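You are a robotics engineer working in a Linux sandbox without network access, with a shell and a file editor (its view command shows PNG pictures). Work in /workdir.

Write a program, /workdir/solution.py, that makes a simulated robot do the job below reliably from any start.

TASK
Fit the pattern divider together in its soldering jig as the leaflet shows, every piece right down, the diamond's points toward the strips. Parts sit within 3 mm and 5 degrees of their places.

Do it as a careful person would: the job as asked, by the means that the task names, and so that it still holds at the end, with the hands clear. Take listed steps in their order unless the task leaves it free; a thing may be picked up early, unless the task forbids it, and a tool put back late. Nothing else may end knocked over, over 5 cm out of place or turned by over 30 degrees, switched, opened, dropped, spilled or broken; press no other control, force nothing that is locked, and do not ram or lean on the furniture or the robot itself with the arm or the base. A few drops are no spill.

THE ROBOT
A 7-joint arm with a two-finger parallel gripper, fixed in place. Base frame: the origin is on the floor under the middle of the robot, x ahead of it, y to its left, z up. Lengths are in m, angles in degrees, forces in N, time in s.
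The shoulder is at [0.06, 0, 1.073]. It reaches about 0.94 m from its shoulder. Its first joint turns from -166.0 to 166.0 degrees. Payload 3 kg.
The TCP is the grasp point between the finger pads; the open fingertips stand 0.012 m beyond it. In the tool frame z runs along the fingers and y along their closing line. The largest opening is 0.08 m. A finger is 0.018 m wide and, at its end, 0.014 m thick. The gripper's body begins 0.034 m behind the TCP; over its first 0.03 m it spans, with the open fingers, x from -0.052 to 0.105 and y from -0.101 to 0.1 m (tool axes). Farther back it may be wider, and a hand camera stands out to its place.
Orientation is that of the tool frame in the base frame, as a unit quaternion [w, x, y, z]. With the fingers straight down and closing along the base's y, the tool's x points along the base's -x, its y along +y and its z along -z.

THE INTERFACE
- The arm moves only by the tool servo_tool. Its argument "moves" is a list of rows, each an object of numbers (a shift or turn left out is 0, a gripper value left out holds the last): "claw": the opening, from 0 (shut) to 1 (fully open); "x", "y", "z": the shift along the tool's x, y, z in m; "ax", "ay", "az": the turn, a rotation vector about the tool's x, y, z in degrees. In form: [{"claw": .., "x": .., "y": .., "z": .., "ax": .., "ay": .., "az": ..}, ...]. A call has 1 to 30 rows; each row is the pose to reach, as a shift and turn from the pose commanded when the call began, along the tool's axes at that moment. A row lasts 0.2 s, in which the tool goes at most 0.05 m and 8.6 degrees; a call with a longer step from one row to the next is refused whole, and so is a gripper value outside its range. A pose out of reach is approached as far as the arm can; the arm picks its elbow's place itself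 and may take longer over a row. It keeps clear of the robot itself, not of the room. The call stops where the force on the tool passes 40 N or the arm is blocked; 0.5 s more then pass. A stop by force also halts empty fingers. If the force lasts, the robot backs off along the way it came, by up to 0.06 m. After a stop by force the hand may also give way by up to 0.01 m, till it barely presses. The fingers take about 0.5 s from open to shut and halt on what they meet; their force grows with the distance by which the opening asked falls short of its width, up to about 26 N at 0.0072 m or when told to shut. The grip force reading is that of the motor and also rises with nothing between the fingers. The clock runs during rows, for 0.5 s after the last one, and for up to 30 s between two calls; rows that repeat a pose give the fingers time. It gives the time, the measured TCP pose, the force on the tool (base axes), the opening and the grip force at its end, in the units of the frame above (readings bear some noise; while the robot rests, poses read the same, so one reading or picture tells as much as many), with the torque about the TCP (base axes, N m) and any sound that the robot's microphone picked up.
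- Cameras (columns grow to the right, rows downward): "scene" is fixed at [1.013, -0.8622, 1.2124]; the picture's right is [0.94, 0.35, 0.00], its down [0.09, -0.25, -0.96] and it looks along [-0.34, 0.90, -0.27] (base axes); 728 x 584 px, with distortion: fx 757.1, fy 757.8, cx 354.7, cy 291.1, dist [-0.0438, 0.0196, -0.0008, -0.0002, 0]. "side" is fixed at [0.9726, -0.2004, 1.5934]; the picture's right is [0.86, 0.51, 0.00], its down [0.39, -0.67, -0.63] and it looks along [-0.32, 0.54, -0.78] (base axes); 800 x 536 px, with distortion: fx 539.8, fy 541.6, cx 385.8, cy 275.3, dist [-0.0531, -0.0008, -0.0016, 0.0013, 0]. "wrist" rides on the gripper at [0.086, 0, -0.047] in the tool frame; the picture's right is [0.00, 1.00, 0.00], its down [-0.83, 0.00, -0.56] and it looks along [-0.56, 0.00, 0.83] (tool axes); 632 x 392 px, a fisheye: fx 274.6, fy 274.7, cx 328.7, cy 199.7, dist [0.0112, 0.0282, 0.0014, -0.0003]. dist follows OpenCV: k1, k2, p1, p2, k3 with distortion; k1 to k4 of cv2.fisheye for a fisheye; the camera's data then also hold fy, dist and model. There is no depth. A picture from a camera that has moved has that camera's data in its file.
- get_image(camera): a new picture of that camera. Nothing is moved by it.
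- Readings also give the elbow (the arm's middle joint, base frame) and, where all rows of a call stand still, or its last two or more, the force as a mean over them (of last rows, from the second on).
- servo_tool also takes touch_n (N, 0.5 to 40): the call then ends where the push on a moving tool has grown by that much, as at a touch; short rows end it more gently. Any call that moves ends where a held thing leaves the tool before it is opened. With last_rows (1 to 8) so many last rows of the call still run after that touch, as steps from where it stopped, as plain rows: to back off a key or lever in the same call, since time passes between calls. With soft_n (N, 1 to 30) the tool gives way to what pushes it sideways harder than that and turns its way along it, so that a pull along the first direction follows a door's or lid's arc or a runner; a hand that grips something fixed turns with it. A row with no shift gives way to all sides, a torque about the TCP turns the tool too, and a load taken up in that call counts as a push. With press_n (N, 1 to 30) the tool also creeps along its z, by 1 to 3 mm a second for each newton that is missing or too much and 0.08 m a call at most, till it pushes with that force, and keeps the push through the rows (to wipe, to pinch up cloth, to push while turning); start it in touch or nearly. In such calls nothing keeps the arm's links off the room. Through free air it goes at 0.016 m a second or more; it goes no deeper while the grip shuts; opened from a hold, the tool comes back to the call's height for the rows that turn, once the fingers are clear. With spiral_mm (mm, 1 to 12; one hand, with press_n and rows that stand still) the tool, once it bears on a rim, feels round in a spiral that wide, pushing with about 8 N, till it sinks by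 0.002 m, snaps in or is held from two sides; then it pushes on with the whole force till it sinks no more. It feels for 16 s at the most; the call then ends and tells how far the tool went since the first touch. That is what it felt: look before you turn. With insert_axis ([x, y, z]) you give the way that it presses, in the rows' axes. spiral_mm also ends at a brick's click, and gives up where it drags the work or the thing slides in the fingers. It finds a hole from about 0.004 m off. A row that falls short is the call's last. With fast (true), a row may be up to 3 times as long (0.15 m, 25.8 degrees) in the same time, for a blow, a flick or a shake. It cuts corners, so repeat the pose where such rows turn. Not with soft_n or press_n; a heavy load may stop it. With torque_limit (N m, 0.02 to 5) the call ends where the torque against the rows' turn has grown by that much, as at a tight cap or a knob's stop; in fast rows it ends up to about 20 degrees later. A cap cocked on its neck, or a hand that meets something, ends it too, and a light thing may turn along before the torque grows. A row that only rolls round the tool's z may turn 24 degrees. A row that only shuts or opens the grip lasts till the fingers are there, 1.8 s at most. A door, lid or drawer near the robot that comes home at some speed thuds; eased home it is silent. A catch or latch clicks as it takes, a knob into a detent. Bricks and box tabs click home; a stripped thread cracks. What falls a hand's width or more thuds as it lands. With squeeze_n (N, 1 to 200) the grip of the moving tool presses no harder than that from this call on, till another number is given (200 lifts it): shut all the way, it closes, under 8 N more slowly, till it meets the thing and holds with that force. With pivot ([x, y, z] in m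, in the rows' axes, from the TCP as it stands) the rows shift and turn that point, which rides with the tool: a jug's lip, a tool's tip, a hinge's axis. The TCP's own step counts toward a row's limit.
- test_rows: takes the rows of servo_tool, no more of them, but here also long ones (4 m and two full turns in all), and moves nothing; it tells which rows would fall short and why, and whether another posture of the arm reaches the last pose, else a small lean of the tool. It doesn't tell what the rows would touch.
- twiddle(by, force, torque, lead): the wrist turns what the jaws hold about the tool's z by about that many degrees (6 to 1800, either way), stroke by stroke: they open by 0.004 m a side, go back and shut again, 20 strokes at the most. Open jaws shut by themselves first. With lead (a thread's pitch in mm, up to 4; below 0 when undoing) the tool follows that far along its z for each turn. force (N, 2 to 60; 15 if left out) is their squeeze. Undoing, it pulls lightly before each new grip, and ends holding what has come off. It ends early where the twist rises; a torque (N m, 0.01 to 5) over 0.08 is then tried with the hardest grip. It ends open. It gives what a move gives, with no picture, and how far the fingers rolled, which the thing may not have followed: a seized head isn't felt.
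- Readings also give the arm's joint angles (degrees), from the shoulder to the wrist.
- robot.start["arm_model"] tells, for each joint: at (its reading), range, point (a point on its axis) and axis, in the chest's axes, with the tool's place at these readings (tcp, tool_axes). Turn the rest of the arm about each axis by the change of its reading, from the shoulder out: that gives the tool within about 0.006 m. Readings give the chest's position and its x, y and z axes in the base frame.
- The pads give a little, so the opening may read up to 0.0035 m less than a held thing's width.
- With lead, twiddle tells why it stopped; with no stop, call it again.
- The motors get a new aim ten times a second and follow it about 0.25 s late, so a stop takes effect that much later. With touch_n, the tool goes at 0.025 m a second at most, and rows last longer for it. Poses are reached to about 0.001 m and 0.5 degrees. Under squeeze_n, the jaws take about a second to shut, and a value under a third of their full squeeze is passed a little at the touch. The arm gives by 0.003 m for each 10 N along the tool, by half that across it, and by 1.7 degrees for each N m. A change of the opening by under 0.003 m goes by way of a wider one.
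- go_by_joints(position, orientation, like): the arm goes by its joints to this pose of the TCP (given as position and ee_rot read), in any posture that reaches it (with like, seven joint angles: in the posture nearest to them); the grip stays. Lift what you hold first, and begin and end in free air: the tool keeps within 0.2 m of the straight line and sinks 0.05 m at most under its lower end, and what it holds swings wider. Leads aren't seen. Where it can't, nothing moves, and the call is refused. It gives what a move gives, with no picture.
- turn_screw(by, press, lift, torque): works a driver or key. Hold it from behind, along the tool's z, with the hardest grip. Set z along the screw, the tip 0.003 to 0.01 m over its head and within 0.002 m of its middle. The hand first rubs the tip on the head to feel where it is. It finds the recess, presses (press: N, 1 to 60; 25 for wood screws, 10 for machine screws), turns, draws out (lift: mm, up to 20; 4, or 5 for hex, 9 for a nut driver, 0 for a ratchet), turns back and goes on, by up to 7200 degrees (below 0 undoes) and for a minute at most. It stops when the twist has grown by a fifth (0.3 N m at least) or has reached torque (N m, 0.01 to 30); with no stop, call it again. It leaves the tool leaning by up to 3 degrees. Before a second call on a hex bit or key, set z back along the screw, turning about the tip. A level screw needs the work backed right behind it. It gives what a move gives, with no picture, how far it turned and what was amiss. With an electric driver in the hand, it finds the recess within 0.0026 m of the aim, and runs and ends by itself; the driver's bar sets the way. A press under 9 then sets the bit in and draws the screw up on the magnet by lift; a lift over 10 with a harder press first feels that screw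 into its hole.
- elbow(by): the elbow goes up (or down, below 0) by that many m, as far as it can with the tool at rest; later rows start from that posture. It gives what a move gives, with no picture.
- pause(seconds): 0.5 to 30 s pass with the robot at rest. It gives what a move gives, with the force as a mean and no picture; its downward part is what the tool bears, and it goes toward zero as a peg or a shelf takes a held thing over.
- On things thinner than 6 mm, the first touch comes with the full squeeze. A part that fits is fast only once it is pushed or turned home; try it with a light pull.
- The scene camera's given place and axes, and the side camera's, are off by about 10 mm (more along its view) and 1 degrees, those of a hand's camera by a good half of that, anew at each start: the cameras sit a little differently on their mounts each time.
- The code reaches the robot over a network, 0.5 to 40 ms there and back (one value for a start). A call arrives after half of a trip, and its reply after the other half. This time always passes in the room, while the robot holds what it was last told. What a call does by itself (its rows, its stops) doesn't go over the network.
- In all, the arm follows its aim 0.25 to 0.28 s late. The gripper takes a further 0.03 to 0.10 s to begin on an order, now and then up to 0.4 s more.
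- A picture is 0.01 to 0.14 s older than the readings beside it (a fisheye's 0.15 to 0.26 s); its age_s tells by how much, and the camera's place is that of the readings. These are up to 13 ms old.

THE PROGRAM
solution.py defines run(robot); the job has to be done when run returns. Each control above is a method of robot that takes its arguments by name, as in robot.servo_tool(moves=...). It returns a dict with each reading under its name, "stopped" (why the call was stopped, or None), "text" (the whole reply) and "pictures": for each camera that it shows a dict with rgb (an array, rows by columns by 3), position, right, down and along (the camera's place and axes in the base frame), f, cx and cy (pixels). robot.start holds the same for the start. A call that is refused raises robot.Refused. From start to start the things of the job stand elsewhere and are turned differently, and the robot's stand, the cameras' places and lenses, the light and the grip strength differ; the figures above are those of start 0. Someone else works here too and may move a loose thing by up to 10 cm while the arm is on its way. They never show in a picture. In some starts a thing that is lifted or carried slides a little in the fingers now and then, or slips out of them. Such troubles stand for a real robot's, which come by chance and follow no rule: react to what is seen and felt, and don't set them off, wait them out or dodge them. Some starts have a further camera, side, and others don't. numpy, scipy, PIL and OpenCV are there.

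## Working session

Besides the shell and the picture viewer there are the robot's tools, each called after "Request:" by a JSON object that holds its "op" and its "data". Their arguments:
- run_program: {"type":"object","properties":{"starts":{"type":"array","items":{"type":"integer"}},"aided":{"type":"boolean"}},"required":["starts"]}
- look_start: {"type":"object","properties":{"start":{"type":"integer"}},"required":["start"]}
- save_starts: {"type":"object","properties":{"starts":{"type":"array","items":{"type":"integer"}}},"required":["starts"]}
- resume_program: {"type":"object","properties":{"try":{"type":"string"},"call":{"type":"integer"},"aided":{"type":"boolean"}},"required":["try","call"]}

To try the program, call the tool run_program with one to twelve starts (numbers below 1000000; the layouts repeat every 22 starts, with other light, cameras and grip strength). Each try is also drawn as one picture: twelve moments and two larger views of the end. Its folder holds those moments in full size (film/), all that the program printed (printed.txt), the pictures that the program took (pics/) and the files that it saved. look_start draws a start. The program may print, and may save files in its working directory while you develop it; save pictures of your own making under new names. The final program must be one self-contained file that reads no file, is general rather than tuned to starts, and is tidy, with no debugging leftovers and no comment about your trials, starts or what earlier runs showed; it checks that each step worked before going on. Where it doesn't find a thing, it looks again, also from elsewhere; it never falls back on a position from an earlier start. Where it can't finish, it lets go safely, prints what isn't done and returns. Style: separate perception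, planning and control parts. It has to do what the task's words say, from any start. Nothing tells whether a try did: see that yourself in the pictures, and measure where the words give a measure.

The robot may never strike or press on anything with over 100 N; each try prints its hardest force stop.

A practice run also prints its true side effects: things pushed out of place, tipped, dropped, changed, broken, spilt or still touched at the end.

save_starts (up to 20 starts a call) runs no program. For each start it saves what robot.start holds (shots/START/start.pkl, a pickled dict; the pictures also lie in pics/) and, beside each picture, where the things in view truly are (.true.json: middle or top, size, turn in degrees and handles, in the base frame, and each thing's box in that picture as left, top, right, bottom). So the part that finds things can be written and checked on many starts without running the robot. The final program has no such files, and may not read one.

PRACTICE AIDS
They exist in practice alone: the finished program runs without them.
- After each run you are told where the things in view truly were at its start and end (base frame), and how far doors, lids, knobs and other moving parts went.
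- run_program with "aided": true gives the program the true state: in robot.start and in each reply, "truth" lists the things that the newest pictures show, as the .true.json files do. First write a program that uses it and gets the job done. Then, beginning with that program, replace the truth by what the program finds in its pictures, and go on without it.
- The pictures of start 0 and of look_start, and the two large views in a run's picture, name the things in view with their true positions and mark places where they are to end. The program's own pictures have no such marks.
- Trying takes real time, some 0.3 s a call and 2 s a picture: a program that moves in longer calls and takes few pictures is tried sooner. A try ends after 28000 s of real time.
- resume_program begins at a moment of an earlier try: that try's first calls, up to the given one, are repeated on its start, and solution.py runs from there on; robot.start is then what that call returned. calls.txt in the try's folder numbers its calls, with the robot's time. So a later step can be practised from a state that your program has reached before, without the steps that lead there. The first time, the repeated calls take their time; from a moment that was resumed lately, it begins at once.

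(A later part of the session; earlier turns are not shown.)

```bash
cd /workdir && cat src/a_geom.py src/b_models.py
```

```text
"""Fit the pattern divider together in its soldering jig.

The program has five parts: geometry, part models, perception, planning and control; the job
itself follows at the end. Poses are 4 x 4 matrices in the base frame, lengths are in metres.
"""
import copy
import itertools
from dataclasses import dataclass, field

import cv2
import numpy as np
from scipy import ndimage, optimize, signal
from scipy.spatial import cKDTree
from scipy.spatial.transform import Rotation

# =============================================================================================
# Geometry
# =============================================================================================

MM = 0.001
UP = np.array([0.0, 0.0, 1.0])


def frame(rotation=None, position=None):
    pose = np.eye(4)
    if rotation is not None:
        pose[:3, :3] = rotation
    if position is not None:
        pose[:3, 3] = position
    return pose


def shift(x=0.0, y=0.0, z=0.0):
    return frame(position=(x, y, z))


def turn(axis, degrees):
    return frame(Rotation.from_euler(axis, degrees, degrees=True).as_matrix())


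def raised(pose, height):
    return shift(z=height) @ pose


def invert(pose):
    return frame(pose[:3, :3].T, -pose[:3, :3].T @ pose[:3, 3])


def apply(pose, points):
    return np.asarray(points) @ pose[:3, :3].T + pose[:3, 3]


def nudge(pose, step):
    """The pose after a shift (step[:3]) and a turn about its own origin (step[3:]), base axes."""
    return frame(Rotation.from_rotvec(step[3:]).as_matrix() @ pose[:3, :3], pose[:3, 3] + step[:3])


def difference(start, end):
    """The step that nudges start to end."""
    spin = Rotation.from_matrix(end[:3, :3] @ start[:3, :3].T).as_rotvec()
    return np.r_[end[:3, 3] - start[:3, 3], spin]


def separation(first, second):
    """Distance (m) and angle (degrees) between two poses."""
    step = difference(first, second)
    return np.linalg.norm(step[:3]), np.degrees(np.linalg.norm(step[3:]))


def unit(vectors):
    return vectors / np.maximum(np.linalg.norm(vectors, axis=-1, keepdims=True), 1e-12)


def heading(vector):
    return np.degrees(np.arctan2(vector[1], vector[0]))


def tilt(pose):
    """Degrees between the pose's z axis and the vertical."""
    return np.degrees(np.arccos(np.clip(pose[2, 2], -1, 1)))


def wrap(degrees, period=360.0):
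    return (degrees + period / 2) % period - period / 2


class Boxes:
    """A set of oriented boxes, for lines of sight and for clearances."""

    def __init__(self, poses=(), halves=()):
        self.poses = np.reshape(poses, (-1, 4, 4))
        self.halves = np.reshape(halves, (-1, 3))

    @classmethod
    def spanning(cls, *spans):
        """Boxes given as (x0, x1, y0, y1, z0, z1) in millimetres."""
        spans = np.reshape(spans, (-1, 3, 2)) * MM
        return cls([frame(position=middle) for middle in spans.mean(2)], np.ptp(spans, axis=2) / 2)

    @classmethod
    def union(cls, sets):
        sets = [cls(), *sets]
        return cls(np.concatenate([s.poses for s in sets]), np.concatenate([s.halves for s in sets]))

    def placed(self, pose):
        return Boxes(pose @ self.poses, self.halves)

    def near(self, points, reach):
        """Those boxes that may come within reach of the points' bounding box."""
        extent = np.einsum("bij,bj->bi", np.abs(self.poses[:, :3, :3]), self.halves) + reach
        middles = self.poses[:, :3, 3]
        keep = np.all((middles + extent > points.min(0)) & (middles - extent < points.max(0)), 1)
        return Boxes(self.poses[keep], self.halves[keep])

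    def local(self, points):
        """The points in each box's axes, as boxes by axes by points."""
        turns = self.poses[:, :3, :3].transpose(0, 2, 1)
        return turns @ points.T - turns @ self.poses[:, :3, 3:]

    def crossings(self, starts, rays, margin):
        """Where lines, given in each box's axes, enter and leave the boxes grown by a margin."""
        rays, half = np.where(np.abs(rays) < 1e-9, 1e-9, rays), self.halves[..., None] + margin
        first, second = (-half - starts) / rays, (half - starts) / rays
        return np.minimum(first, second).max(1), np.maximum(first, second).min(1)

    def hide(self, points, eye):
        """Which points cannot be seen from the eye."""
        if not len(points):
            return np.zeros(0, bool)
        boxes = self.near(np.vstack([points, eye]), 0.0)
        starts = boxes.local(points + unit(eye - points) * 0.5 * MM)
        enter, leave = boxes.crossings(starts, boxes.local(eye[None]) - starts, -0.25 * MM)
        return np.any((enter < leave) & (leave > 0) & (enter < 1), axis=0)

    def headroom(self, points, margin):
        """How far the boxes must rise to pass over all the points with a margin."""
        enter, leave = self.crossings(self.local(points), -self.poses[:, 2, :3, None], margin)
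        return leave[enter < leave].max(initial=-np.inf)

    def corners(self):
        signs = np.array(list(itertools.product((-1, 1), repeat=3)))
        return (signs * self.halves[:, None]) @ self.poses[:, :3, :3].transpose(0, 2, 1) + self.poses[:, None, :3, 3]

    def bottom(self):
        return self.corners()[..., 2].min()

    def distance(self, points, limit):
        """The least distance of the points from the boxes (negative inside), at most limit."""
        boxes = self.near(points, limit)
        if not len(boxes.poses):
            return limit
        excess = np.abs(boxes.local(points)) - boxes.halves[..., None]
        signed = np.linalg.norm(np.maximum(excess, 0), axis=1) + np.minimum(excess.max(1), 0)
        return min(limit, signed.min())

    def skin(self, spacing):
        """Points spread over the boxes' surfaces."""
        points = []
        for pose, half in zip(self.poses, self.halves):
            ticks = [np.linspace(-1, 1, int(np.ceil(2 * h / spacing)) + 1) for h in half]
            grid = np.stack(np.meshgrid(*ticks), -1).reshape(-1, 3)
            points.append(apply(pose, grid[np.abs(grid).max(1) > 0.999] * half))
        return np.concatenate(points)


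# =============================================================================================
# Models of the parts and of the hand (sizes in millimetres, origins in the parts' middles)
# =============================================================================================

GRID = (-75, -25, 25, 75)       # where the strips run in the jig
RACK_SLOTS = (-63, -21, 21, 63)
PART_HEIGHT = 26 * MM           # of strips, rings and diamond
JIG_FLOOR = 20 * MM             # above the jig's underside, which is its origin
COMB_HEIGHT = 12 * MM
RAIL_HEIGHT = 10.5 * MM
RAIL_END = 78 * MM              # from the middle of a rack


class Shape:
    """A part as edge samples (for fitting) and boxes (for sight lines and clearances)."""

    def __init__(self, name, colour, boxes):
        self.name, self.colour, self.boxes = name, colour, boxes
        self.edges = np.zeros((0, 4, 3))    # point, tangent, and the normals of the two faces
        self.skin = boxes.skin(6 * MM)
        self.patches = {colour: self.skin[::len(self.skin) // 150 + 1]}     # surface points by colour

    def add_prism(self, axes, outline, low, high, spacing=3.0):
        """Edges of an anticlockwise outline in two axes, drawn out along the third."""
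        basis = np.eye(3)[["xyz".index(axis) for axis in axes]]
        corners = np.array(outline, float) @ basis[:2]
        sides = np.roll(corners, -1, 0) - corners
        normals = unit(sides @ basis[:2].T[:, ::-1] * (1, -1)) @ basis[:2]
        samples = []

        def add(start, span, first, second):
            count = int(np.linalg.norm(span) / spacing + 0.6)
            for k in range(count):
                samples.append([(start + span * (k + 0.5) / count) * MM, unit(span), first, second])

        for i, corner in enumerate(corners):
            add(corner + basis[2] * low, sides[i], normals[i], -basis[2])
            add(corner + basis[2] * high, sides[i], normals[i], basis[2])
            add(corner + basis[2] * low, basis[2] * (high - low), normals[i], normals[i - 1])
        self.edges = np.concatenate([self.edges, samples])
        return self


def rectangle(a0, a1, b0, b1):
    return [(a0, b0), (a1, b0), (a1, b1), (a0, b1)]


def rounded(a0, a1, b0, b1, radius):
    outline = []
    for k, (a, b) in enumerate(rectangle(a0 + radius, a1 - radius, b0 + radius, b1 - radius)):
        for angle in np.radians(180 + 90 * k + np.array([0, 22.5, 45, 67.5, 90])):
            outline.append((a + radius * np.cos(angle), b + radius * np.sin(angle)))
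    return outline


def slotted(half_length, low, high, depth, width, chamfer):
    """Outline of a plate with four chamfered slots in its upper edge."""
    outline = [(-half_length, low), (half_length, low), (half_length, high)]
    for middle in GRID[::-1]:
        side = [(width / 2 + chamfer, high), (width / 2, high - 1.3 * chamfer), (width / 2, high - depth)]
        outline += [(middle + a, b) for a, b in side] + [(middle - a, b) for a, b in side[::-1]]
    return outline + [(-half_length, high)]


def teeth(half_length, width):
    """The stretches between the four slots."""
    ends = [-half_length] + [m + s * width / 2 for m in GRID for s in (-1, 1)] + [half_length]
    return list(zip(ends[::2], ends[1::2]))


def strip_shape(name, colour, half_length, slots_up):
    sign = 1 if slots_up else -1
    spans = [(-half_length, half_length, -1, 1, -13 * sign, -0.5 * sign)]
    spans += [(a, b, -1, 1, -13, 13) for a, b in teeth(half_length, 3.4)]
    outline = [(a, sign * b) for a, b in slotted(half_length, -13, 13, 13.5, 3.4, 1.6)][::sign]
    return Shape(name, colour, Boxes.spanning(*spans)).add_prism("xzy", outline, -1, 1, 2.5)


def tube_shape(name, sides, width, wall):
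    """A short upright tube whose section is a regular polygon, width across its flats."""
    count = min(sides, 16)
    apothem = width / 2 * np.cos(np.pi / count) / np.cos(np.pi / sides)
    half = ((wall / 2, apothem * np.tan(np.pi / count), 13),) * count
    poses = [turn("z", 360 * k / count) @ shift(x=(apothem - wall / 2) * MM) for k in range(count)]
    shape = Shape(name, "copper", Boxes(poses, np.array(half) * MM))
    angles = 2 * np.pi * (np.arange(sides) + 0.5) / sides
    circle = np.c_[np.cos(angles), np.sin(angles)] / np.cos(np.pi / sides)
    shape.add_prism("xyz", circle * width / 2, -13, 13, 2.5)
    return shape.add_prism("xyz", circle[::-1] * (width / 2 - wall), -13, 13, 2.5)


def jig_shape():
    spans = [(-108, 108, -100, 100, 0, 19), (-106, 106, -98, 98, 0, 20)]
    spans += [(s * 85, s * 95.5, a, b, 20, 32) for s in (-1, 1) for a, b in teeth(95, 3.4)]
    spans += [(s * 96, s * 104, -95, 95, 20, 32) for s in (-1, 1)]
    shape = Shape("jig", "tin", Boxes.spanning(*spans))
    shape.add_prism("xyz", rectangle(-107.7, 107.7, -99.7, 99.7), 0.5, 19.3, 4.0)
    for low, high in ((85, 95.5), (-95.5, -85)):
        shape.add_prism("yzx", slotted(95, 20, 32, 11.9, 3.4, 1.8), low, high)
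    for low, high in ((96.8, 103.7), (-103.7, -96.8)):
        shape.add_prism("xyz", rectangle(low, high, -95, 95), 20, 32, 4.0)
    return shape


def handle_shape():
    """The bridge runs along x; its two channel feet run along y."""
    spans = [(-43, 43, -9, 9, 19, 27), (-43, 43, -5, 5, 15, 31), (-43, 43, -7.5, 7.5, 16.5, 29.5),
             (-76, 76, -6, 6, 13, 15)]
    for s in (-1, 1):
        spans += [(s * 74, s * 76, -6, 6, -21, 15), (s * 71, s * 79, -23, 23, -22, -21),
                  (s * 71, s * 73, -23, 23, -31, -21), (s * 77, s * 79, -23, 23, -31, -21)]
    shape = Shape("handle", "red", Boxes.spanning(*spans))
    along = np.abs(shape.skin[:, 0])
    shape.patches = {"red": shape.skin[along < 42 * MM][::7], "brass": shape.skin[along > 48 * MM][::7]}
    shape.add_prism("yzx", rounded(-9, 9, 15, 31, 4), -43.5, 43.5)
    arch = [(74, -21), (76, -21), (76, 15), (-76, 15), (-76, -21), (-74, -21), (-74, 13), (74, 13)]
    shape.add_prism("xzy", arch, -6, 6)
    channel = [(2, -31), (4, -31), (4, -21), (-4, -21), (-4, -31), (-2, -31), (-2, -22), (2, -22)]
    for middle in (-75, 75):
        shape.add_prism("xzy", [(middle + a, b) for a, b in channel], -23, 23, 2.5)
    return shape


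def rack_shape():
    """Two rails on the board, with the strips' slots across them. The origin is on the board."""
    ends = [-78] + [middle + side for middle in RACK_SLOTS for side in (-2, 2)] + [78]
    spans = [(x - 5, x + 5, a, b, 0, 10.5) for x in (-50, 50) for a, b in zip(ends[::2], ends[1::2])]
    shape = Shape("rack", "copper", Boxes.spanning(*spans))
    for span in spans:
        shape.add_prism("xyz", rectangle(*span[:4]), *span[4:])
    return shape


JIG = jig_shape()
RACK = rack_shape()
LONG_STRIP = strip_shape("long strip", "brass", 95, slots_up=True)
CROSS_STRIP = strip_shape("cross strip", "tin", 83, slots_up=False)
RING = tube_shape("ring", 48, 46, 2)
DIAMOND = tube_shape("diamond", 4, 32, 2)
HANDLE = handle_shape()
STRIPS, TUBES = (LONG_STRIP, CROSS_STRIP), (RING, DIAMOND)
TUBE_WIDTH = {RING: 46 * MM, DIAMOND: 32 * MM}

LEVEL_IN_JIG = JIG_FLOOR + PART_HEIGHT / 2
SEATS = {   # the parts' poses in the jig, in the order of the leaflet
    LONG_STRIP: [shift(0, y * MM, LEVEL_IN_JIG) for y in GRID],
    CROSS_STRIP: [shift(x * MM, 0, LEVEL_IN_JIG) @ turn("z", 90) for x in GRID],
    RING: [shift(x * MM, y * MM, LEVEL_IN_JIG) for x in (-50, 50) for y in (-50, 50)],
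    DIAMOND: [shift(z=LEVEL_IN_JIG) @ turn("z", 45)],
    HANDLE: [shift(z=LEVEL_IN_JIG + 35 * MM) @ turn("z", 90)],
}
RIM = {     # how far over its seat a part is stopped if it misses its slots or its cell
    LONG_STRIP: COMB_HEIGHT, CROSS_STRIP: PART_HEIGHT, RING: PART_HEIGHT, DIAMOND: PART_HEIGHT, HANDLE: 9 * MM,
}


def variants(shape, pose):
    """The poses in which the shape looks just as it does in this one."""
    step = {RING: 15, DIAMOND: 90}.get(shape, 180)
    flips = (0, 180) if shape in TUBES else (0,)
    return [pose @ turn("x", flip) @ turn("z", angle) for flip in flips for angle in range(0, 360, step)]


def rack_slots(rack):
    return [rack @ shift(0, y * MM, PART_HEIGHT / 2) for y in RACK_SLOTS]


DOWN = turn("y", 180)           # the tool with its fingers straight down
FULL_OPENING = 80 * MM
FULL_SQUEEZE = 200              # N, which is no limit
FINGERTIP = 12 * MM             # beyond the TCP
CAMERA_PLACE = np.array([0.086, 0.0, -0.047])
CAMERA_AXIS = unit(np.array([-0.56, 0.0, 0.83]))
PALM = Boxes.spanning((-26, 26, -102, 102, -64, -34), (-34, 34, -104, 104, -110, -64),
                      (-54, -26, -20, 20, -85, -38), (72, 112, -18, 18, -78, -34),
                      (-50, 50, -50, 50, -220, -110))


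def finger_boxes(opening, margin=0.0):
    gap, m = opening / MM / 2, margin / MM
    spans = []
    for s in (-1, 1):
        spans += [(-9 - m, 9 + m, s * (gap - m), s * (gap + 14 + m), -10, 12 + m),
                  (-10 - m, 10 + m, s * (gap + 5 - m), s * (gap + 21 + m), -19, -9),
                  (-11 - m, 11 + m, s * (gap + 5 - m), s * (gap + 27 + m), -36, -18)]
    return Boxes.spanning(*spans)


def hand_boxes(opening):
    return Boxes.union([PALM, finger_boxes(opening)])
```

```bash
cd /workdir && cat src/e_plan.py
```

```text
# =============================================================================================
# Planning
# =============================================================================================

ARM_SPAN = 0.719                # from the shoulder to the wrist's centre, stretched out
ROLL_RANGE = (-200.0, 110.0)    # the part of the last joint's range that is used


def stance(yaw, pitch=0.0, roll=0.0):
    """The tool pointing down, its camera on the side opposite to yaw, then leaned."""
    return turn("z", yaw) @ DOWN @ turn("y", pitch) @ turn("x", roll)


def split_stance(pose):
    """A tool's orientation as a lean (a level rotation vector) after a yaw in degrees."""
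    axis = np.cross(-UP, pose[:3, 2])
    lean = unit(axis) * np.arctan2(np.linalg.norm(axis), -pose[2, 2])
    level = Rotation.from_rotvec(-lean).as_matrix() @ pose[:3, :3]
    return lean, heading(-level[:, 0])


class Reach:
    """What the arm can reach, and how it gets from one pose to another."""

    def __init__(self, start):
        joint = np.array(start["arm_model"]["point"][1])
        self.shoulder = np.array(start["chest position"]) + joint @ np.array(start["chest axes"])

    def wrist(self, tool):
        """The wrist's centre, from the shoulder."""
        way = tool[:3, 2]
        flange = tool[:3, 3] - 0.207 * way - self.shoulder
        return flange - 0.088 * unit(flange - (flange @ way) * way)

    def spare(self, tool):
        return ARM_SPAN - np.linalg.norm(self.wrist(tool))

    def bearing(self, point):
        return heading(point - self.shoulder)

    def roll(self, tool):
        """About where the last joint stands at this pose."""
        middle = np.mean(ROLL_RANGE)
        return middle + wrap(heading(self.wrist(tool)) - split_stance(tool)[1] - middle)

    def allows(self, tool, spare=0.012):
        return self.spare(tool) > spare and ROLL_RANGE[0] < self.roll(tool) < ROLL_RANGE[1]

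    def path(self, start, end, stride=0.04):
        """Poses along the straight way, turning in the sense that the last joint allows."""
        (first_lean, first_yaw), (last_lean, last_yaw) = split_stance(start), split_stance(end)
        swing = wrap(heading(self.wrist(end)) - heading(self.wrist(start))) - self.roll(end) + self.roll(start)
        swing += wrap(last_yaw - first_yaw - swing)
        angle = np.hypot(swing, np.degrees(np.linalg.norm(last_lean - first_lean)))
        count = int(max(np.linalg.norm(end[:3, 3] - start[:3, 3]) / stride, angle / 7.5)) + 1
        poses = []
        for share in np.arange(1, count + 1) / count:
            lean = Rotation.from_rotvec(first_lean + share * (last_lean - first_lean)).as_matrix()
            place = start[:3, 3] + share * (end[:3, 3] - start[:3, 3])
            poses.append(frame(lean, place) @ stance(first_yaw + share * swing))
        return poses


@dataclass
class Grasp:
    hold: np.ndarray        # the tool in the frame of the hanging part
    width: float
    opening: float
    cost: float
    roll: float = 0.0       # the tool's further lean while it takes the part, in degrees
    tip: float = 0.0        # by how many degrees the part is let go short of upright
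    drop: float = 0.0       # how far over its place the part is let go
    squeeze: float = FULL_SQUEEZE

    def pick(self, pose):
        return pose @ self.hold @ turn("x", self.roll)


def pinch(top, depth, place=0.0, pitch=0.0):
    """The tool whose fingertips reach a depth below a part's top (mm, and degrees)."""
    lowest = 12 * np.cos(np.radians(pitch)) + 9 * abs(np.sin(np.radians(pitch)))
    return shift(place * MM, 0, (top - depth + lowest) * MM) @ stance(0, pitch)


def upright_grasps(shape):
    """Ways to hold a part from above, so that it can go into its seat."""
    if shape in TUBES:
        width = TUBE_WIDTH[shape]
        return [Grasp(pinch(13, depth, 0, pitch), width, width + gap * MM,
                      abs(pitch) / 10 + (10 - depth) / 2 + (14 - gap) / 4, drop=(depth + 1.5) * MM)
                for depth, pitch, gap in itertools.product((10, 6), range(-36, 37, 12), (14, 8))]
    if shape is HANDLE:
        width, top, places, rolls = 18 * MM, 31, (0, -14, 14, -28, 28), range(-20, 21, 4)
    else:
        width, top, places, rolls = 2 * MM, 13, (0, -10, 10, -36, 36, -50, 50), range(-8, 9, 4)
    return [Grasp(pinch(top, depth, place, pitch), width, width + gap * MM,
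                  abs(place) / 8 + abs(pitch) / 10 + abs(roll) / 2 + (19 - depth) / 7 + (16 - gap) / 2, roll)
            for place, pitch, roll, depth, gap
            in itertools.product(places, range(-40, 41, 8), rolls, (19, 12), (16, 9))]


def turning_grasps(shape):
    """Ways to hold a tube or the handle that lies on its side, so that the wrist can stand it up."""
    if shape is HANDLE:
        sites, width, tips = [shift(75 * MM, 0, 2 * MM) @ turn("z", a) for a in (-90, 90)], 2 * MM, (12, 20)
    else:
        sites, width, tips = [np.eye(4)], TUBE_WIDTH[shape], (10, 20, 30)
    backs = {HANDLE: (0, 4, 8), RING: (0, 8, 17), DIAMOND: (0, 8, 16, 23)}[shape]
    return [Grasp(site @ stance(0, pitch) @ shift(z=-back * MM), width, width + gap * MM,
                  tip / 15 + back / 4 + (14 - gap) / 4, tip=tip)
            for site, pitch, tip, back, gap
            in itertools.product(sites, range(30, 101, 10), tips, backs, (14, 8))]


def end_grasps(shape):
    """Ways to hold a tube that lies on its side by its two ends."""
    return [Grasp(turn("x", 90) @ pinch(TUBE_WIDTH[shape] / 2 / MM, depth, 0, pitch), PART_HEIGHT,
                  PART_HEIGHT + gap * MM, abs(pitch) / 10 + (15 - depth) / 5 + (14 - gap) / 4)
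            for depth, pitch, gap in itertools.product((15, 10, 5), (0, -20, 20), (14, 7))]


def wall_grasps():
    """Ways to hold the diamond by one wall, with a finger inside it."""
    return [Grasp(shift(y=(15 - inward) * MM) @ pinch(13, 10), 2 * MM, 6 * MM, inward)
            for inward in (0.8, 1.0, 1.2, 1.4)]


def edge_grasps():
    """Ways to hold a flat strip across its width. The very fingertips hold it only lightly, in its middle."""
    grasps = []
    for side, roll, place, pitch, depth, gap in itertools.product(
            (-90, 90), (0, -10, 10), (0, -10, 10, -36, 36), (0, -12, 12, -24, 24), (6, 2), (14, 7)):
        across, up = 26 * abs(np.cos(np.radians(roll))), 26 * abs(np.sin(np.radians(roll)))
        hold = turn("x", side + roll) @ pinch(1 - up / 2, depth, place, pitch)
        cost = abs(place) / 8 + abs(pitch) / 6 + (6 - depth) / 5 + (14 - gap) / 4 + abs(roll) / 5
        if depth > 2 or abs(place) <= (0 if pitch else 10):
            squeeze = FULL_SQUEEZE if depth > 2 else 10
            grasps.append(Grasp(hold, across * MM, (across + 2 + gap) * MM, cost, squeeze=squeeze))
    return grasps


def fingertips_on(point, yaw, pitch):
    """The tool with the lowest part of its shut fingertips on a point."""
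    tool = stance(yaw, pitch)
    edge = np.array([-9 * MM * np.sign(round(tool[2, 0], 3)), 0, FINGERTIP])
    return shift(*(point - tool[:3, :3] @ edge)) @ tool


@dataclass
class Stroke:
    """The fingertips bear on a part and draw it along."""
    part: Part
    start: np.ndarray
    end: np.ndarray
    opening: float = 0.0

    @property
    def goal(self):
        return self.end @ invert(self.start) @ self.part.pose


@dataclass
class Plan:
    purpose: str            # "seat", "park" or "erect"
    part: Part
    grasp: Grasp
    variant: np.ndarray     # turns the part's pose into the one that the grasp refers to
    goal: np.ndarray
    cost: float

    @property
    def pick(self):
        return self.grasp.pick(self.part.pose @ self.variant)


APPROACH = 0.05             # the straight way to a grasp, along the fingers
LAY_INSET = 5 * MM          # from the rails' ends to the middle of a strip that is laid flat on them
CAGE = 30.5 * MM            # an opening that leaves a flat strip a little play


class Planner:
    """Chooses viewpoints, grasps and ways, clear of the world's things and within the arm's reach."""

    def __init__(self, reach, world):
        self.reach, self.world = reach, world
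        self.variety = itertools.cycle([(0.23, 0), (0.21, -20), (0.25, 10), (0.22, -10), (0.24, 15)])

    def outlook(self, target, distance, swing=0.0, pitch=12.0, roll=0.0):
        """A pose whose camera looks at target, drawn back toward the robot as far as needed."""
        tool = stance(self.reach.bearing(target) + swing, pitch, roll)
        tool[:3, 3] = target - tool[:3, :3] @ (CAMERA_PLACE + CAMERA_AXIS * distance)
        hand, points = hand_boxes(FULL_OPENING), self.world.points()
        for _ in range(40):
            if self.reach.spare(tool) > 0.025 and hand.placed(tool).headroom(points, 0.04) < 0:
                break
            tool = shift(*0.01 * unit(self.reach.shoulder - tool[:3, 3])) @ tool
        return tool

    def circuit(self, target):
        """Four viewpoints around a place; each call gives slightly other ones."""
        distance, offset = next(self.variety)
        return [self.outlook(target, distance, swing + offset, pitch)
                for swing, pitch in ((-65, 4), (0, 28), (0, -12), (65, 4))]

    def beside(self, point, left, out=0.0):
        """The place to the left of a point and beyond it, as the robot sees it."""
        return point + turn("z", self.reach.bearing(point))[:3, :3] @ (out, left, 0)

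    def way(self, start, end, opening, load=None, margin=0.02):
        """Poses from over start to over end, as high as the hand and its load (boxes) need."""
        poses = [start] + self.reach.path(start, end, 0.03)
        if self.world.jig is None:
            return poses
        moving, points, rises = Boxes.union([hand_boxes(opening), load or Boxes()]), self.world.points(), []
        for pose in poses:
            boxes, near = moving.placed(pose), np.linalg.norm(points[:, :2] - pose[:2, 3], axis=1) < 0.22
            rises.append(max(boxes.headroom(points[near], margin), self.world.ground + margin - boxes.bottom(), 0))
        heights = np.array([pose[2, 3] for pose in poses])
        needed = np.where(np.array(rises) > 0, heights + rises, -np.inf)
        cruise = np.maximum(ndimage.maximum_filter1d(needed, 3, mode="nearest"), heights)
        return [raised(pose, rise) for pose, rise in zip(poses, cruise - heights)]

    def effort(self, tool):
        """How awkward a pose is for the arm."""
        lean = np.degrees(np.arccos(np.clip(-tool[2, 2], -1, 1)))
        return abs(self.reach.roll(tool) + 30) / 150 + 8 * abs(tool[2, 1]) + (lean / 35) ** 2

    def feasible(self, tool, opening, points, floor):
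        """Whether the hand can come to a pose along its fingers, and leave it upward."""
        if tool[2, 2] > -0.45 or not all(map(self.reach.allows, (tool, raised(tool, 0.07)))):
            return False
        hand, near = hand_boxes(opening), apply(invert(tool), points)
        near = near[(near[:, 2] < FINGERTIP + MM) & (np.abs(near[:, 0]) < 0.115) & (np.abs(near[:, 1]) < 0.115)]
        return (hand.placed(tool).bottom() > floor - 0.7 * MM and (not len(near) or min(
            hand.distance(near + (0, 0, back), 0.01) for back in (0, 0.012)) > 0.8 * MM))

    def graspable(self, tool, grasp, points, floor):
        """Whether the hand can come to a pose, and close there on nothing but its part."""
        return (self.feasible(tool, grasp.opening, points, floor)
                and finger_boxes(grasp.width).placed(tool).distance(points, 0.01) > -0.5 * MM)

    def transfer(self, purpose, part, grasps, goals, ignored=(), lean=180):
        """The plainest way to take a part that leans by less than lean to one of the goals, or None."""
        shape, points, best = part.shape, self.world.points(part, *ignored), None
        floor = min(self.world.ground, part.points[:, 2].min())
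        turns = [variant for variant in variants(shape, np.eye(4)) if tilt(part.pose @ variant) < lean]
        grasps = sorted(grasps, key=lambda grasp: grasp.cost)[min(5 * part.misses, len(grasps) // 2):]
        for grasp in grasps if turns and goals else ():
            if best and (ignored or grasp.cost + 0.5 > best.cost):
                break
            picks = sorted(((grasp.pick(part.pose @ v), v) for v in turns), key=lambda pair: self.effort(pair[0]))
            pick = next((pair for pair in picks if self.graspable(pair[0], grasp, points, floor)), None)
            put = pick and self.placing(shape, grasp, goals, points, part.place)
            if put:
                cost = grasp.cost + self.effort(pick[0]) + self.effort(put[0])
                if not best or cost < best.cost:
                    best = Plan(purpose, part, grasp, pick[1], put[1], cost)
        return best

    def placing(self, shape, grasp, goals, points, origin):
        """The easiest near goal for a part in a grasp: the tool's pose and the part's, or None."""
        options = []
        for goal in goals:
            if grasp.tip:
                goal = goal @ grasp.hold @ turn("y", -grasp.tip) @ invert(grasp.hold)
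                goal = raised(goal, self.world.ground - shape.boxes.placed(goal).bottom())
            options.append((raised(goal @ grasp.hold, grasp.drop), goal))
        options.sort(key=lambda pair: self.effort(pair[0]) + 3 * np.linalg.norm(pair[1][:3, 3] - origin))
        opening = grasp.width + 8 * MM
        return next((pair for pair in options if self.feasible(pair[0], opening, points, self.world.ground)), None)

    def vacant(self, shape, poses, points, margin=4 * MM):
        """Those poses to which a part can be lowered without meeting anything."""
        tree, radius = cKDTree(points[:, :2]), np.linalg.norm(shape.skin, axis=1).max() + 2 * margin
        return [pose for pose in poses if shape.boxes.placed(raised(pose, margin + 3 * MM)).headroom(
            points[tree.query_ball_point(pose[:2, 3], radius)], margin) < 0]

    def seat_goals(self, shape, ignored=()):
        """A shape's poses in the open seat, farthest from the robot and the rack, that no stray part blocks."""
        world = self.world
        strays = [part.points for part in world.parts if part not in ignored and world.seat_under(part) is None]
        seats = self.vacant(shape, world.open_seats(shape), np.concatenate([world.clutter, *strays]))
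        sources = np.array([self.reach.shoulder, world.racks.get(shape, world.jig)[:3, 3]])
        seats.sort(key=lambda seat: -np.linalg.norm(sources - seat[:3, 3], axis=1).sum())
        return [pose for seat in seats[:1] for pose in variants(shape, seat) if tilt(pose) < 90]

    def parking_goals(self, shape, ignored=()):
        """Free poses for a strip flat across a rack, or for another part in a rack or before it."""
        poses = []
        for rack in self.world.racks.values():
            if shape in STRIPS:
                poses += [rack @ shift(0, y * MM, RAIL_HEIGHT + 5 * MM) @ turn("z", yaw) @ turn("x", side)
                          for y in (-42, 42, 0) for yaw in (0, 180) for side in (-90, 90)]
            else:
                front = max((rack @ turn("z", yaw) for yaw in range(0, 360, 90)),
                            key=lambda pose: pose[:3, 0] @ (self.reach.shoulder - pose[:3, 3]))
                places = [rack @ shift(y=y * MM) for y in (0, -45, 45)]
                places += [front @ shift(0.14, y * MM) for y in (0, -60, 60)]
                poses += [place @ shift(z=-shape.skin[:, 2].min()) @ turn("z", yaw)
                          for place in places for yaw in range(0, 360, 30)]
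        return self.vacant(shape, poses, self.world.points(*ignored), 12 * MM)

    def rail_ends(self):
        """Frames on the board between the rails' ends, with y pointing into the rack."""
        return [rack @ turn("z", yaw) @ shift(y=-RAIL_END)
                for rack in self.world.racks.values() for yaw in (0, 180)]

    def erecting_goals(self, part, ignored=()):
        """Poses of a flat strip over rail ends at which there is room to stand it up."""
        points, goals = self.world.points(part, *ignored), []
        room = Boxes.spanning((-96, 96, -24, -3, 4, 30), (-96, 96, -3, 22, 12, 30))
        for end in self.rail_ends():
            tools = [end @ shift(0, -MM, FINGERTIP + 1.5 * MM) @ stance(yaw) for yaw in (0, 180)]
            if (room.placed(end).distance(points, 0.01) > 0 and self.toward_board(end)
                    and any(self.feasible(tool, CAGE + 16 * MM, points, self.world.ground) for tool in tools)):
                flat = end @ shift(0, LAY_INSET, RAIL_HEIGHT + MM) @ turn("x", -90)
                goals += variants(part.shape, flat)
        return goals

    def toward_board(self, end):
        """Whether rail ends face the jig or the robot, where the board goes on before them."""
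        aims = (self.world.jig[:2, 3], self.reach.shoulder[:2])
        return any(unit(aim - end[:2, 3]) @ -end[:2, 1] > 0.7 for aim in aims)

    def for_part(self, part, ignored=()):
        """A plan that seats a part, or else one that stands it up or takes it out of a cramped place."""
        shape, both = part.shape, (part, *ignored)
        plan = self.transfer("seat", part, upright_grasps(shape), self.seat_goals(shape, both), ignored,
                             50 if shape in TUBES else 28)
        if plan:
            return plan
        if shape in STRIPS:
            if abs(tilt(part.pose) - 90) < 35:
                plan = self.transfer("erect", part, edge_grasps(), self.erecting_goals(part, ignored), ignored)
        elif lean_of(shape, part.pose) > 15:
            goals = self.parking_goals(shape, both)
            plan = self.transfer("park", part, turning_grasps(shape), goals, ignored)
            if shape in TUBES and not plan:
                lying = shift(z=(TUBE_WIDTH[shape] - PART_HEIGHT) / 2) @ turn("x", -90)
                plan = self.transfer("park", part, end_grasps(shape), [goal @ lying for goal in goals], ignored)
        elif shape is DIAMOND and self.world.in_jig(part):
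            plan = self.transfer("park", part, wall_grasps(), self.parking_goals(shape, both), ignored, 15)
        if plan:
            plan.cost += 20
        return plan

    def movable(self, part):
        """The loose parts that can be put aside for the sake of this one."""
        return [other for other in self.world.loose() if other is not part and other.shape not in STRIPS]

    def clearing(self, part, planning):
        """A plan that puts aside a loose part which is in the way of what planning finds for this one."""
        blockers = self.movable(part)
        wanted = planning(part, blockers)
        if not wanted:
            return None
        for other in sorted(blockers, key=lambda other: -np.linalg.norm(other.place - part.place)):
            rest = [blocker for blocker in blockers if blocker is not other]
            plan = planning(part, rest)
            blockers, wanted = (rest, plan) if plan else (blockers, wanted)
        for other in blockers:
            busy = np.array([other.place, part.place, wanted.goal[:3, 3]])
            goals = [goal for goal in self.parking_goals(other.shape, [other])
                     if np.linalg.norm(busy - goal[:3, 3], axis=1).min() > 0.115]
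            plan = (self.transfer("park", other, upright_grasps(other.shape), goals, lean=45)
                    or self.transfer("park", other, turning_grasps(other.shape), goals))
            if plan:
                return plan
        return None

    def touches(self, point, yaws, points):
        """The poses, the plainest first, in which the shut fingertips can bear on a point."""
        tools = [fingertips_on(point, yaw, pitch) for yaw in yaws for pitch in (0, -10, 10, -20, 20)]
        tools.sort(key=lambda tool: self.effort(tool) + tilt(tool @ DOWN) / 10)
        return (tool for tool in tools if self.feasible(raised(tool, 2 * MM), 0.0, points, point[2] - 5 * MM))

    def pinchable(self, level, points):
        """Whether the fingers have room to spare around the middle of a flat strip along a level frame."""
        return any(all(self.feasible(level @ turn("z", yaw) @ pinch(1, 2, place, pitch), 46 * MM, points, -np.inf)
                       for place in (-8, 8)) for pitch in (0, -12, 12) for yaw in (0, 180))

    def drifts(self, part, points):
        """Level shifts, the short and inward ones first, that bring a fallen strip to where it can be pinched."""
        half = part.shape.skin[:, 0].max() / MM - 3
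        plate = Boxes.spanning((-half, half, -1, 1, -10, 10)).placed(part.pose)
        level = shift(*part.place - UP * 0.012 * abs(part.pose[2, 2])) @ turn("z", heading(part.pose[:3, 0]))
        homes = np.array([self.world.jig, *self.world.racks.values()])[:, :3, 3]
        limit = max(np.linalg.norm(homes - part.place, axis=1).min(), 0.21)
        drifts = []
        for angle in np.arange(0, 360, 22.5):
            way = (level @ turn("z", angle))[:3, 0]
            outward = max(way @ unit((part.place - self.reach.shoulder) * (1, 1, 0)), 0)
            for distance in np.arange(1, 24) * 8 * MM:
                move = shift(*way * distance)
                if (plate.placed(move).headroom(points, 0.0) > 3.5 * MM
                        or np.linalg.norm(homes - apply(move, part.place), axis=1).min() > limit):
                    break
                if distance > 0.01 + 0.025 * abs(part.pose[2, 2]) and self.pinchable(move @ level, points):
                    drifts.append((distance + 0.1 * outward, way * distance))
                    break
        return [drift for _, drift in sorted(drifts, key=lambda pair: pair[0])]

    def dragging(self, part, ignored=()):
        """A stroke that draws a fallen strip out of a cramped place and topples it if it stands, or None."""
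        if part.shape not in STRIPS or self.world.slot_under(part) is not None:
            return None
        points, yaw = self.world.points(part, *ignored), heading(part.pose[:3, 0])
        points = points[np.linalg.norm(points - part.place, axis=1) < 0.4]
        upward = part.pose[:3, 2] * np.sign(part.pose[2, 2])
        downhill = -unit(upward * (1, 1, 0)) * upward[2]
        offsets = [upward * PART_HEIGHT / 2 + downhill * k * MM for k in (0, 6) if upward[2] > 0.7]
        for drift in self.drifts(part, points)[part.misses:]:
            for offset, place in itertools.product([*offsets, 0.01 * downhill + MM * UP], (0, -30, 30, -55, 55)):
                spot = apply(part.pose, (place * MM, 0, 0)) + offset
                for tool in self.touches(spot, yaw + np.arange(0, 360, 90), points):
                    if all(self.feasible(shift(*drift * share + 2 * MM * UP) @ tool, 0.0, points, spot[2] - 5 * MM)
                           for share in np.linspace(1, 0, 8)):
                        return Stroke(part, tool, shift(*drift) @ tool)
        return None

    def pressing(self, part):
        """The poses in which the fingertips can press a part down in its seat: on its peak, or at both ends."""
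        shape, points = part.shape, self.world.points(part)
        if shape in TUBES:
            sides, yaws = [[part.points[part.points[:, 2].argmax()]]], np.arange(0, 360, 45)
        else:
            places = (50, 70, 36) if shape in STRIPS else (30,)
            sides = [[apply(part.pose, (side * place * MM, 0, shape.skin[:, 2].max())) for place in places]
                     for side in (-1, 1)]
            yaws = heading(part.pose[:3, 0]) + np.array([45, 90, 135, 225, 270, 315])
        tools = [next((tool for spot in side for tool in self.touches(spot, yaws, points)), None) for side in sides]
        return sorted((tool for tool in tools if tool is not None), key=lambda tool: -tool[2, 3])

    def steering(self, part, goal):
        """A stroke that bears on the diamond in a cell and slides and turns it to a pose, or None."""
        error = wrap(heading(part.pose[:3, 0]) - heading(goal[:3, 0]), 90)
        ends = [goal @ shift(z=PART_HEIGHT / 2 + FINGERTIP) @ stance(yaw) for yaw in range(0, 360, 90)]
        for end in sorted(ends, key=self.effort):
            start = nudge(end, np.r_[(part.place - goal[:3, 3]) * (1, 1, 0), UP * np.radians(error)])
            if self.feasible(raised(start, 2 * MM), 6 * MM, self.world.points(part), self.world.ground):
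                return Stroke(part, start, end, 6 * MM)
        return None

    def shoving(self, part):
        """A stroke that sets the diamond against one side of a wrong cell, to leave room for a finger."""
        x, y, z = apply(invert(self.world.jig), part.place)
        if max(abs(x), abs(y)) > GRID[3] * MM or abs(z - LEVEL_IN_JIG) > 2 * MM:
            return None
        cell = self.world.jig @ shift(*np.round(np.array([x, y]) / 0.05) * 0.05, LEVEL_IN_JIG)
        sides = [cell @ turn("z", yaw) @ shift(10 * MM) for yaw in range(0, 360, 90)]
        return self.steering(part, min(sides, key=lambda side: np.linalg.norm(side[:3, 3] - part.place)))

    def making_room(self, part):
        """A plan or a stroke after which a part may be taken, or None."""
        plan = self.clearing(part, self.for_part) or (self.shoving(part) if part.shape is DIAMOND else None)
        if plan or part.shape not in STRIPS or not self.erecting_goals(part, self.movable(part)):
            return plan
        return self.dragging(part) or self.clearing(part, self.dragging)

    def next_plan(self, shape):
        """What to do next for a shape: strays leave the jig first, and room is made where there is none."""
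        wanted = [part for part in self.world.loose() if part.shape is shape]
        strays = list(filter(self.world.in_jig, wanted))
        nearness = 60 if shape in STRIPS else 1     # emptying a rack from its front frees the rails' ends
        for group in (strays, [part for part in wanted if part not in strays]):
            plans = list(filter(None, map(self.for_part, group)))
            plans.sort(key=lambda plan: plan.cost + nearness * np.linalg.norm(plan.part.place - self.reach.shoulder))
            plan = next(itertools.chain(plans, filter(None, map(self.making_room, group))), None)
            if plan:
                return plan
        return None

    def onward(self, shape, held, origin):
        """A plan that seats a strip which is already in the fingers, or None."""
        grasp = Grasp(invert(held), 2 * MM, 0.0, 0.0, drop=2 * MM)
        put = self.placing(shape, grasp, self.seat_goals(shape), self.world.points(), origin)
        return put and Plan("seat", None, Grasp(grasp.hold, 2 * MM, 0.0, 0.0), np.eye(4), put[1], 0.0)

    def free_slot(self, shape, held, origin):
        """The pose in a rack's free slot to which a pinched strip can go back, or None."""
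        slots = [slot for rack in self.world.racks.values() for slot in rack_slots(rack)]
        points = self.world.points()
        goals = [pose for slot in slots for pose in variants(shape, slot)
                 if self.vacant(shape, [raised(pose, RAIL_HEIGHT)], points)]
        put = self.placing(shape, Grasp(invert(held), 2 * MM, 0.0, 0.0, drop=4 * MM), goals, points, origin)
        return put and put[1]

    def refuge(self, shape, held, tool, opening, origin):
        """A pose, leaning as it does now, in which to put down a held part: in free room, or where it was."""
        lean = turn("z", -heading((tool @ held)[:3, 0])) @ frame((tool @ held)[:3, :3])
        goals = self.parking_goals(shape) or [shift(*origin) @ turn("z", yaw) for yaw in range(0, 360, 30)]
        poses = [shift(*goal[:3, 3]) @ turn("z", heading(goal[:3, 0])) @ lean for goal in goals]
        points = self.world.points()
        return min(poses, key=lambda pose: self.effort(pose @ invert(held)) + 10 * (
            not self.feasible(raised(pose @ invert(held), 5 * MM), opening, points, self.world.ground)))
```

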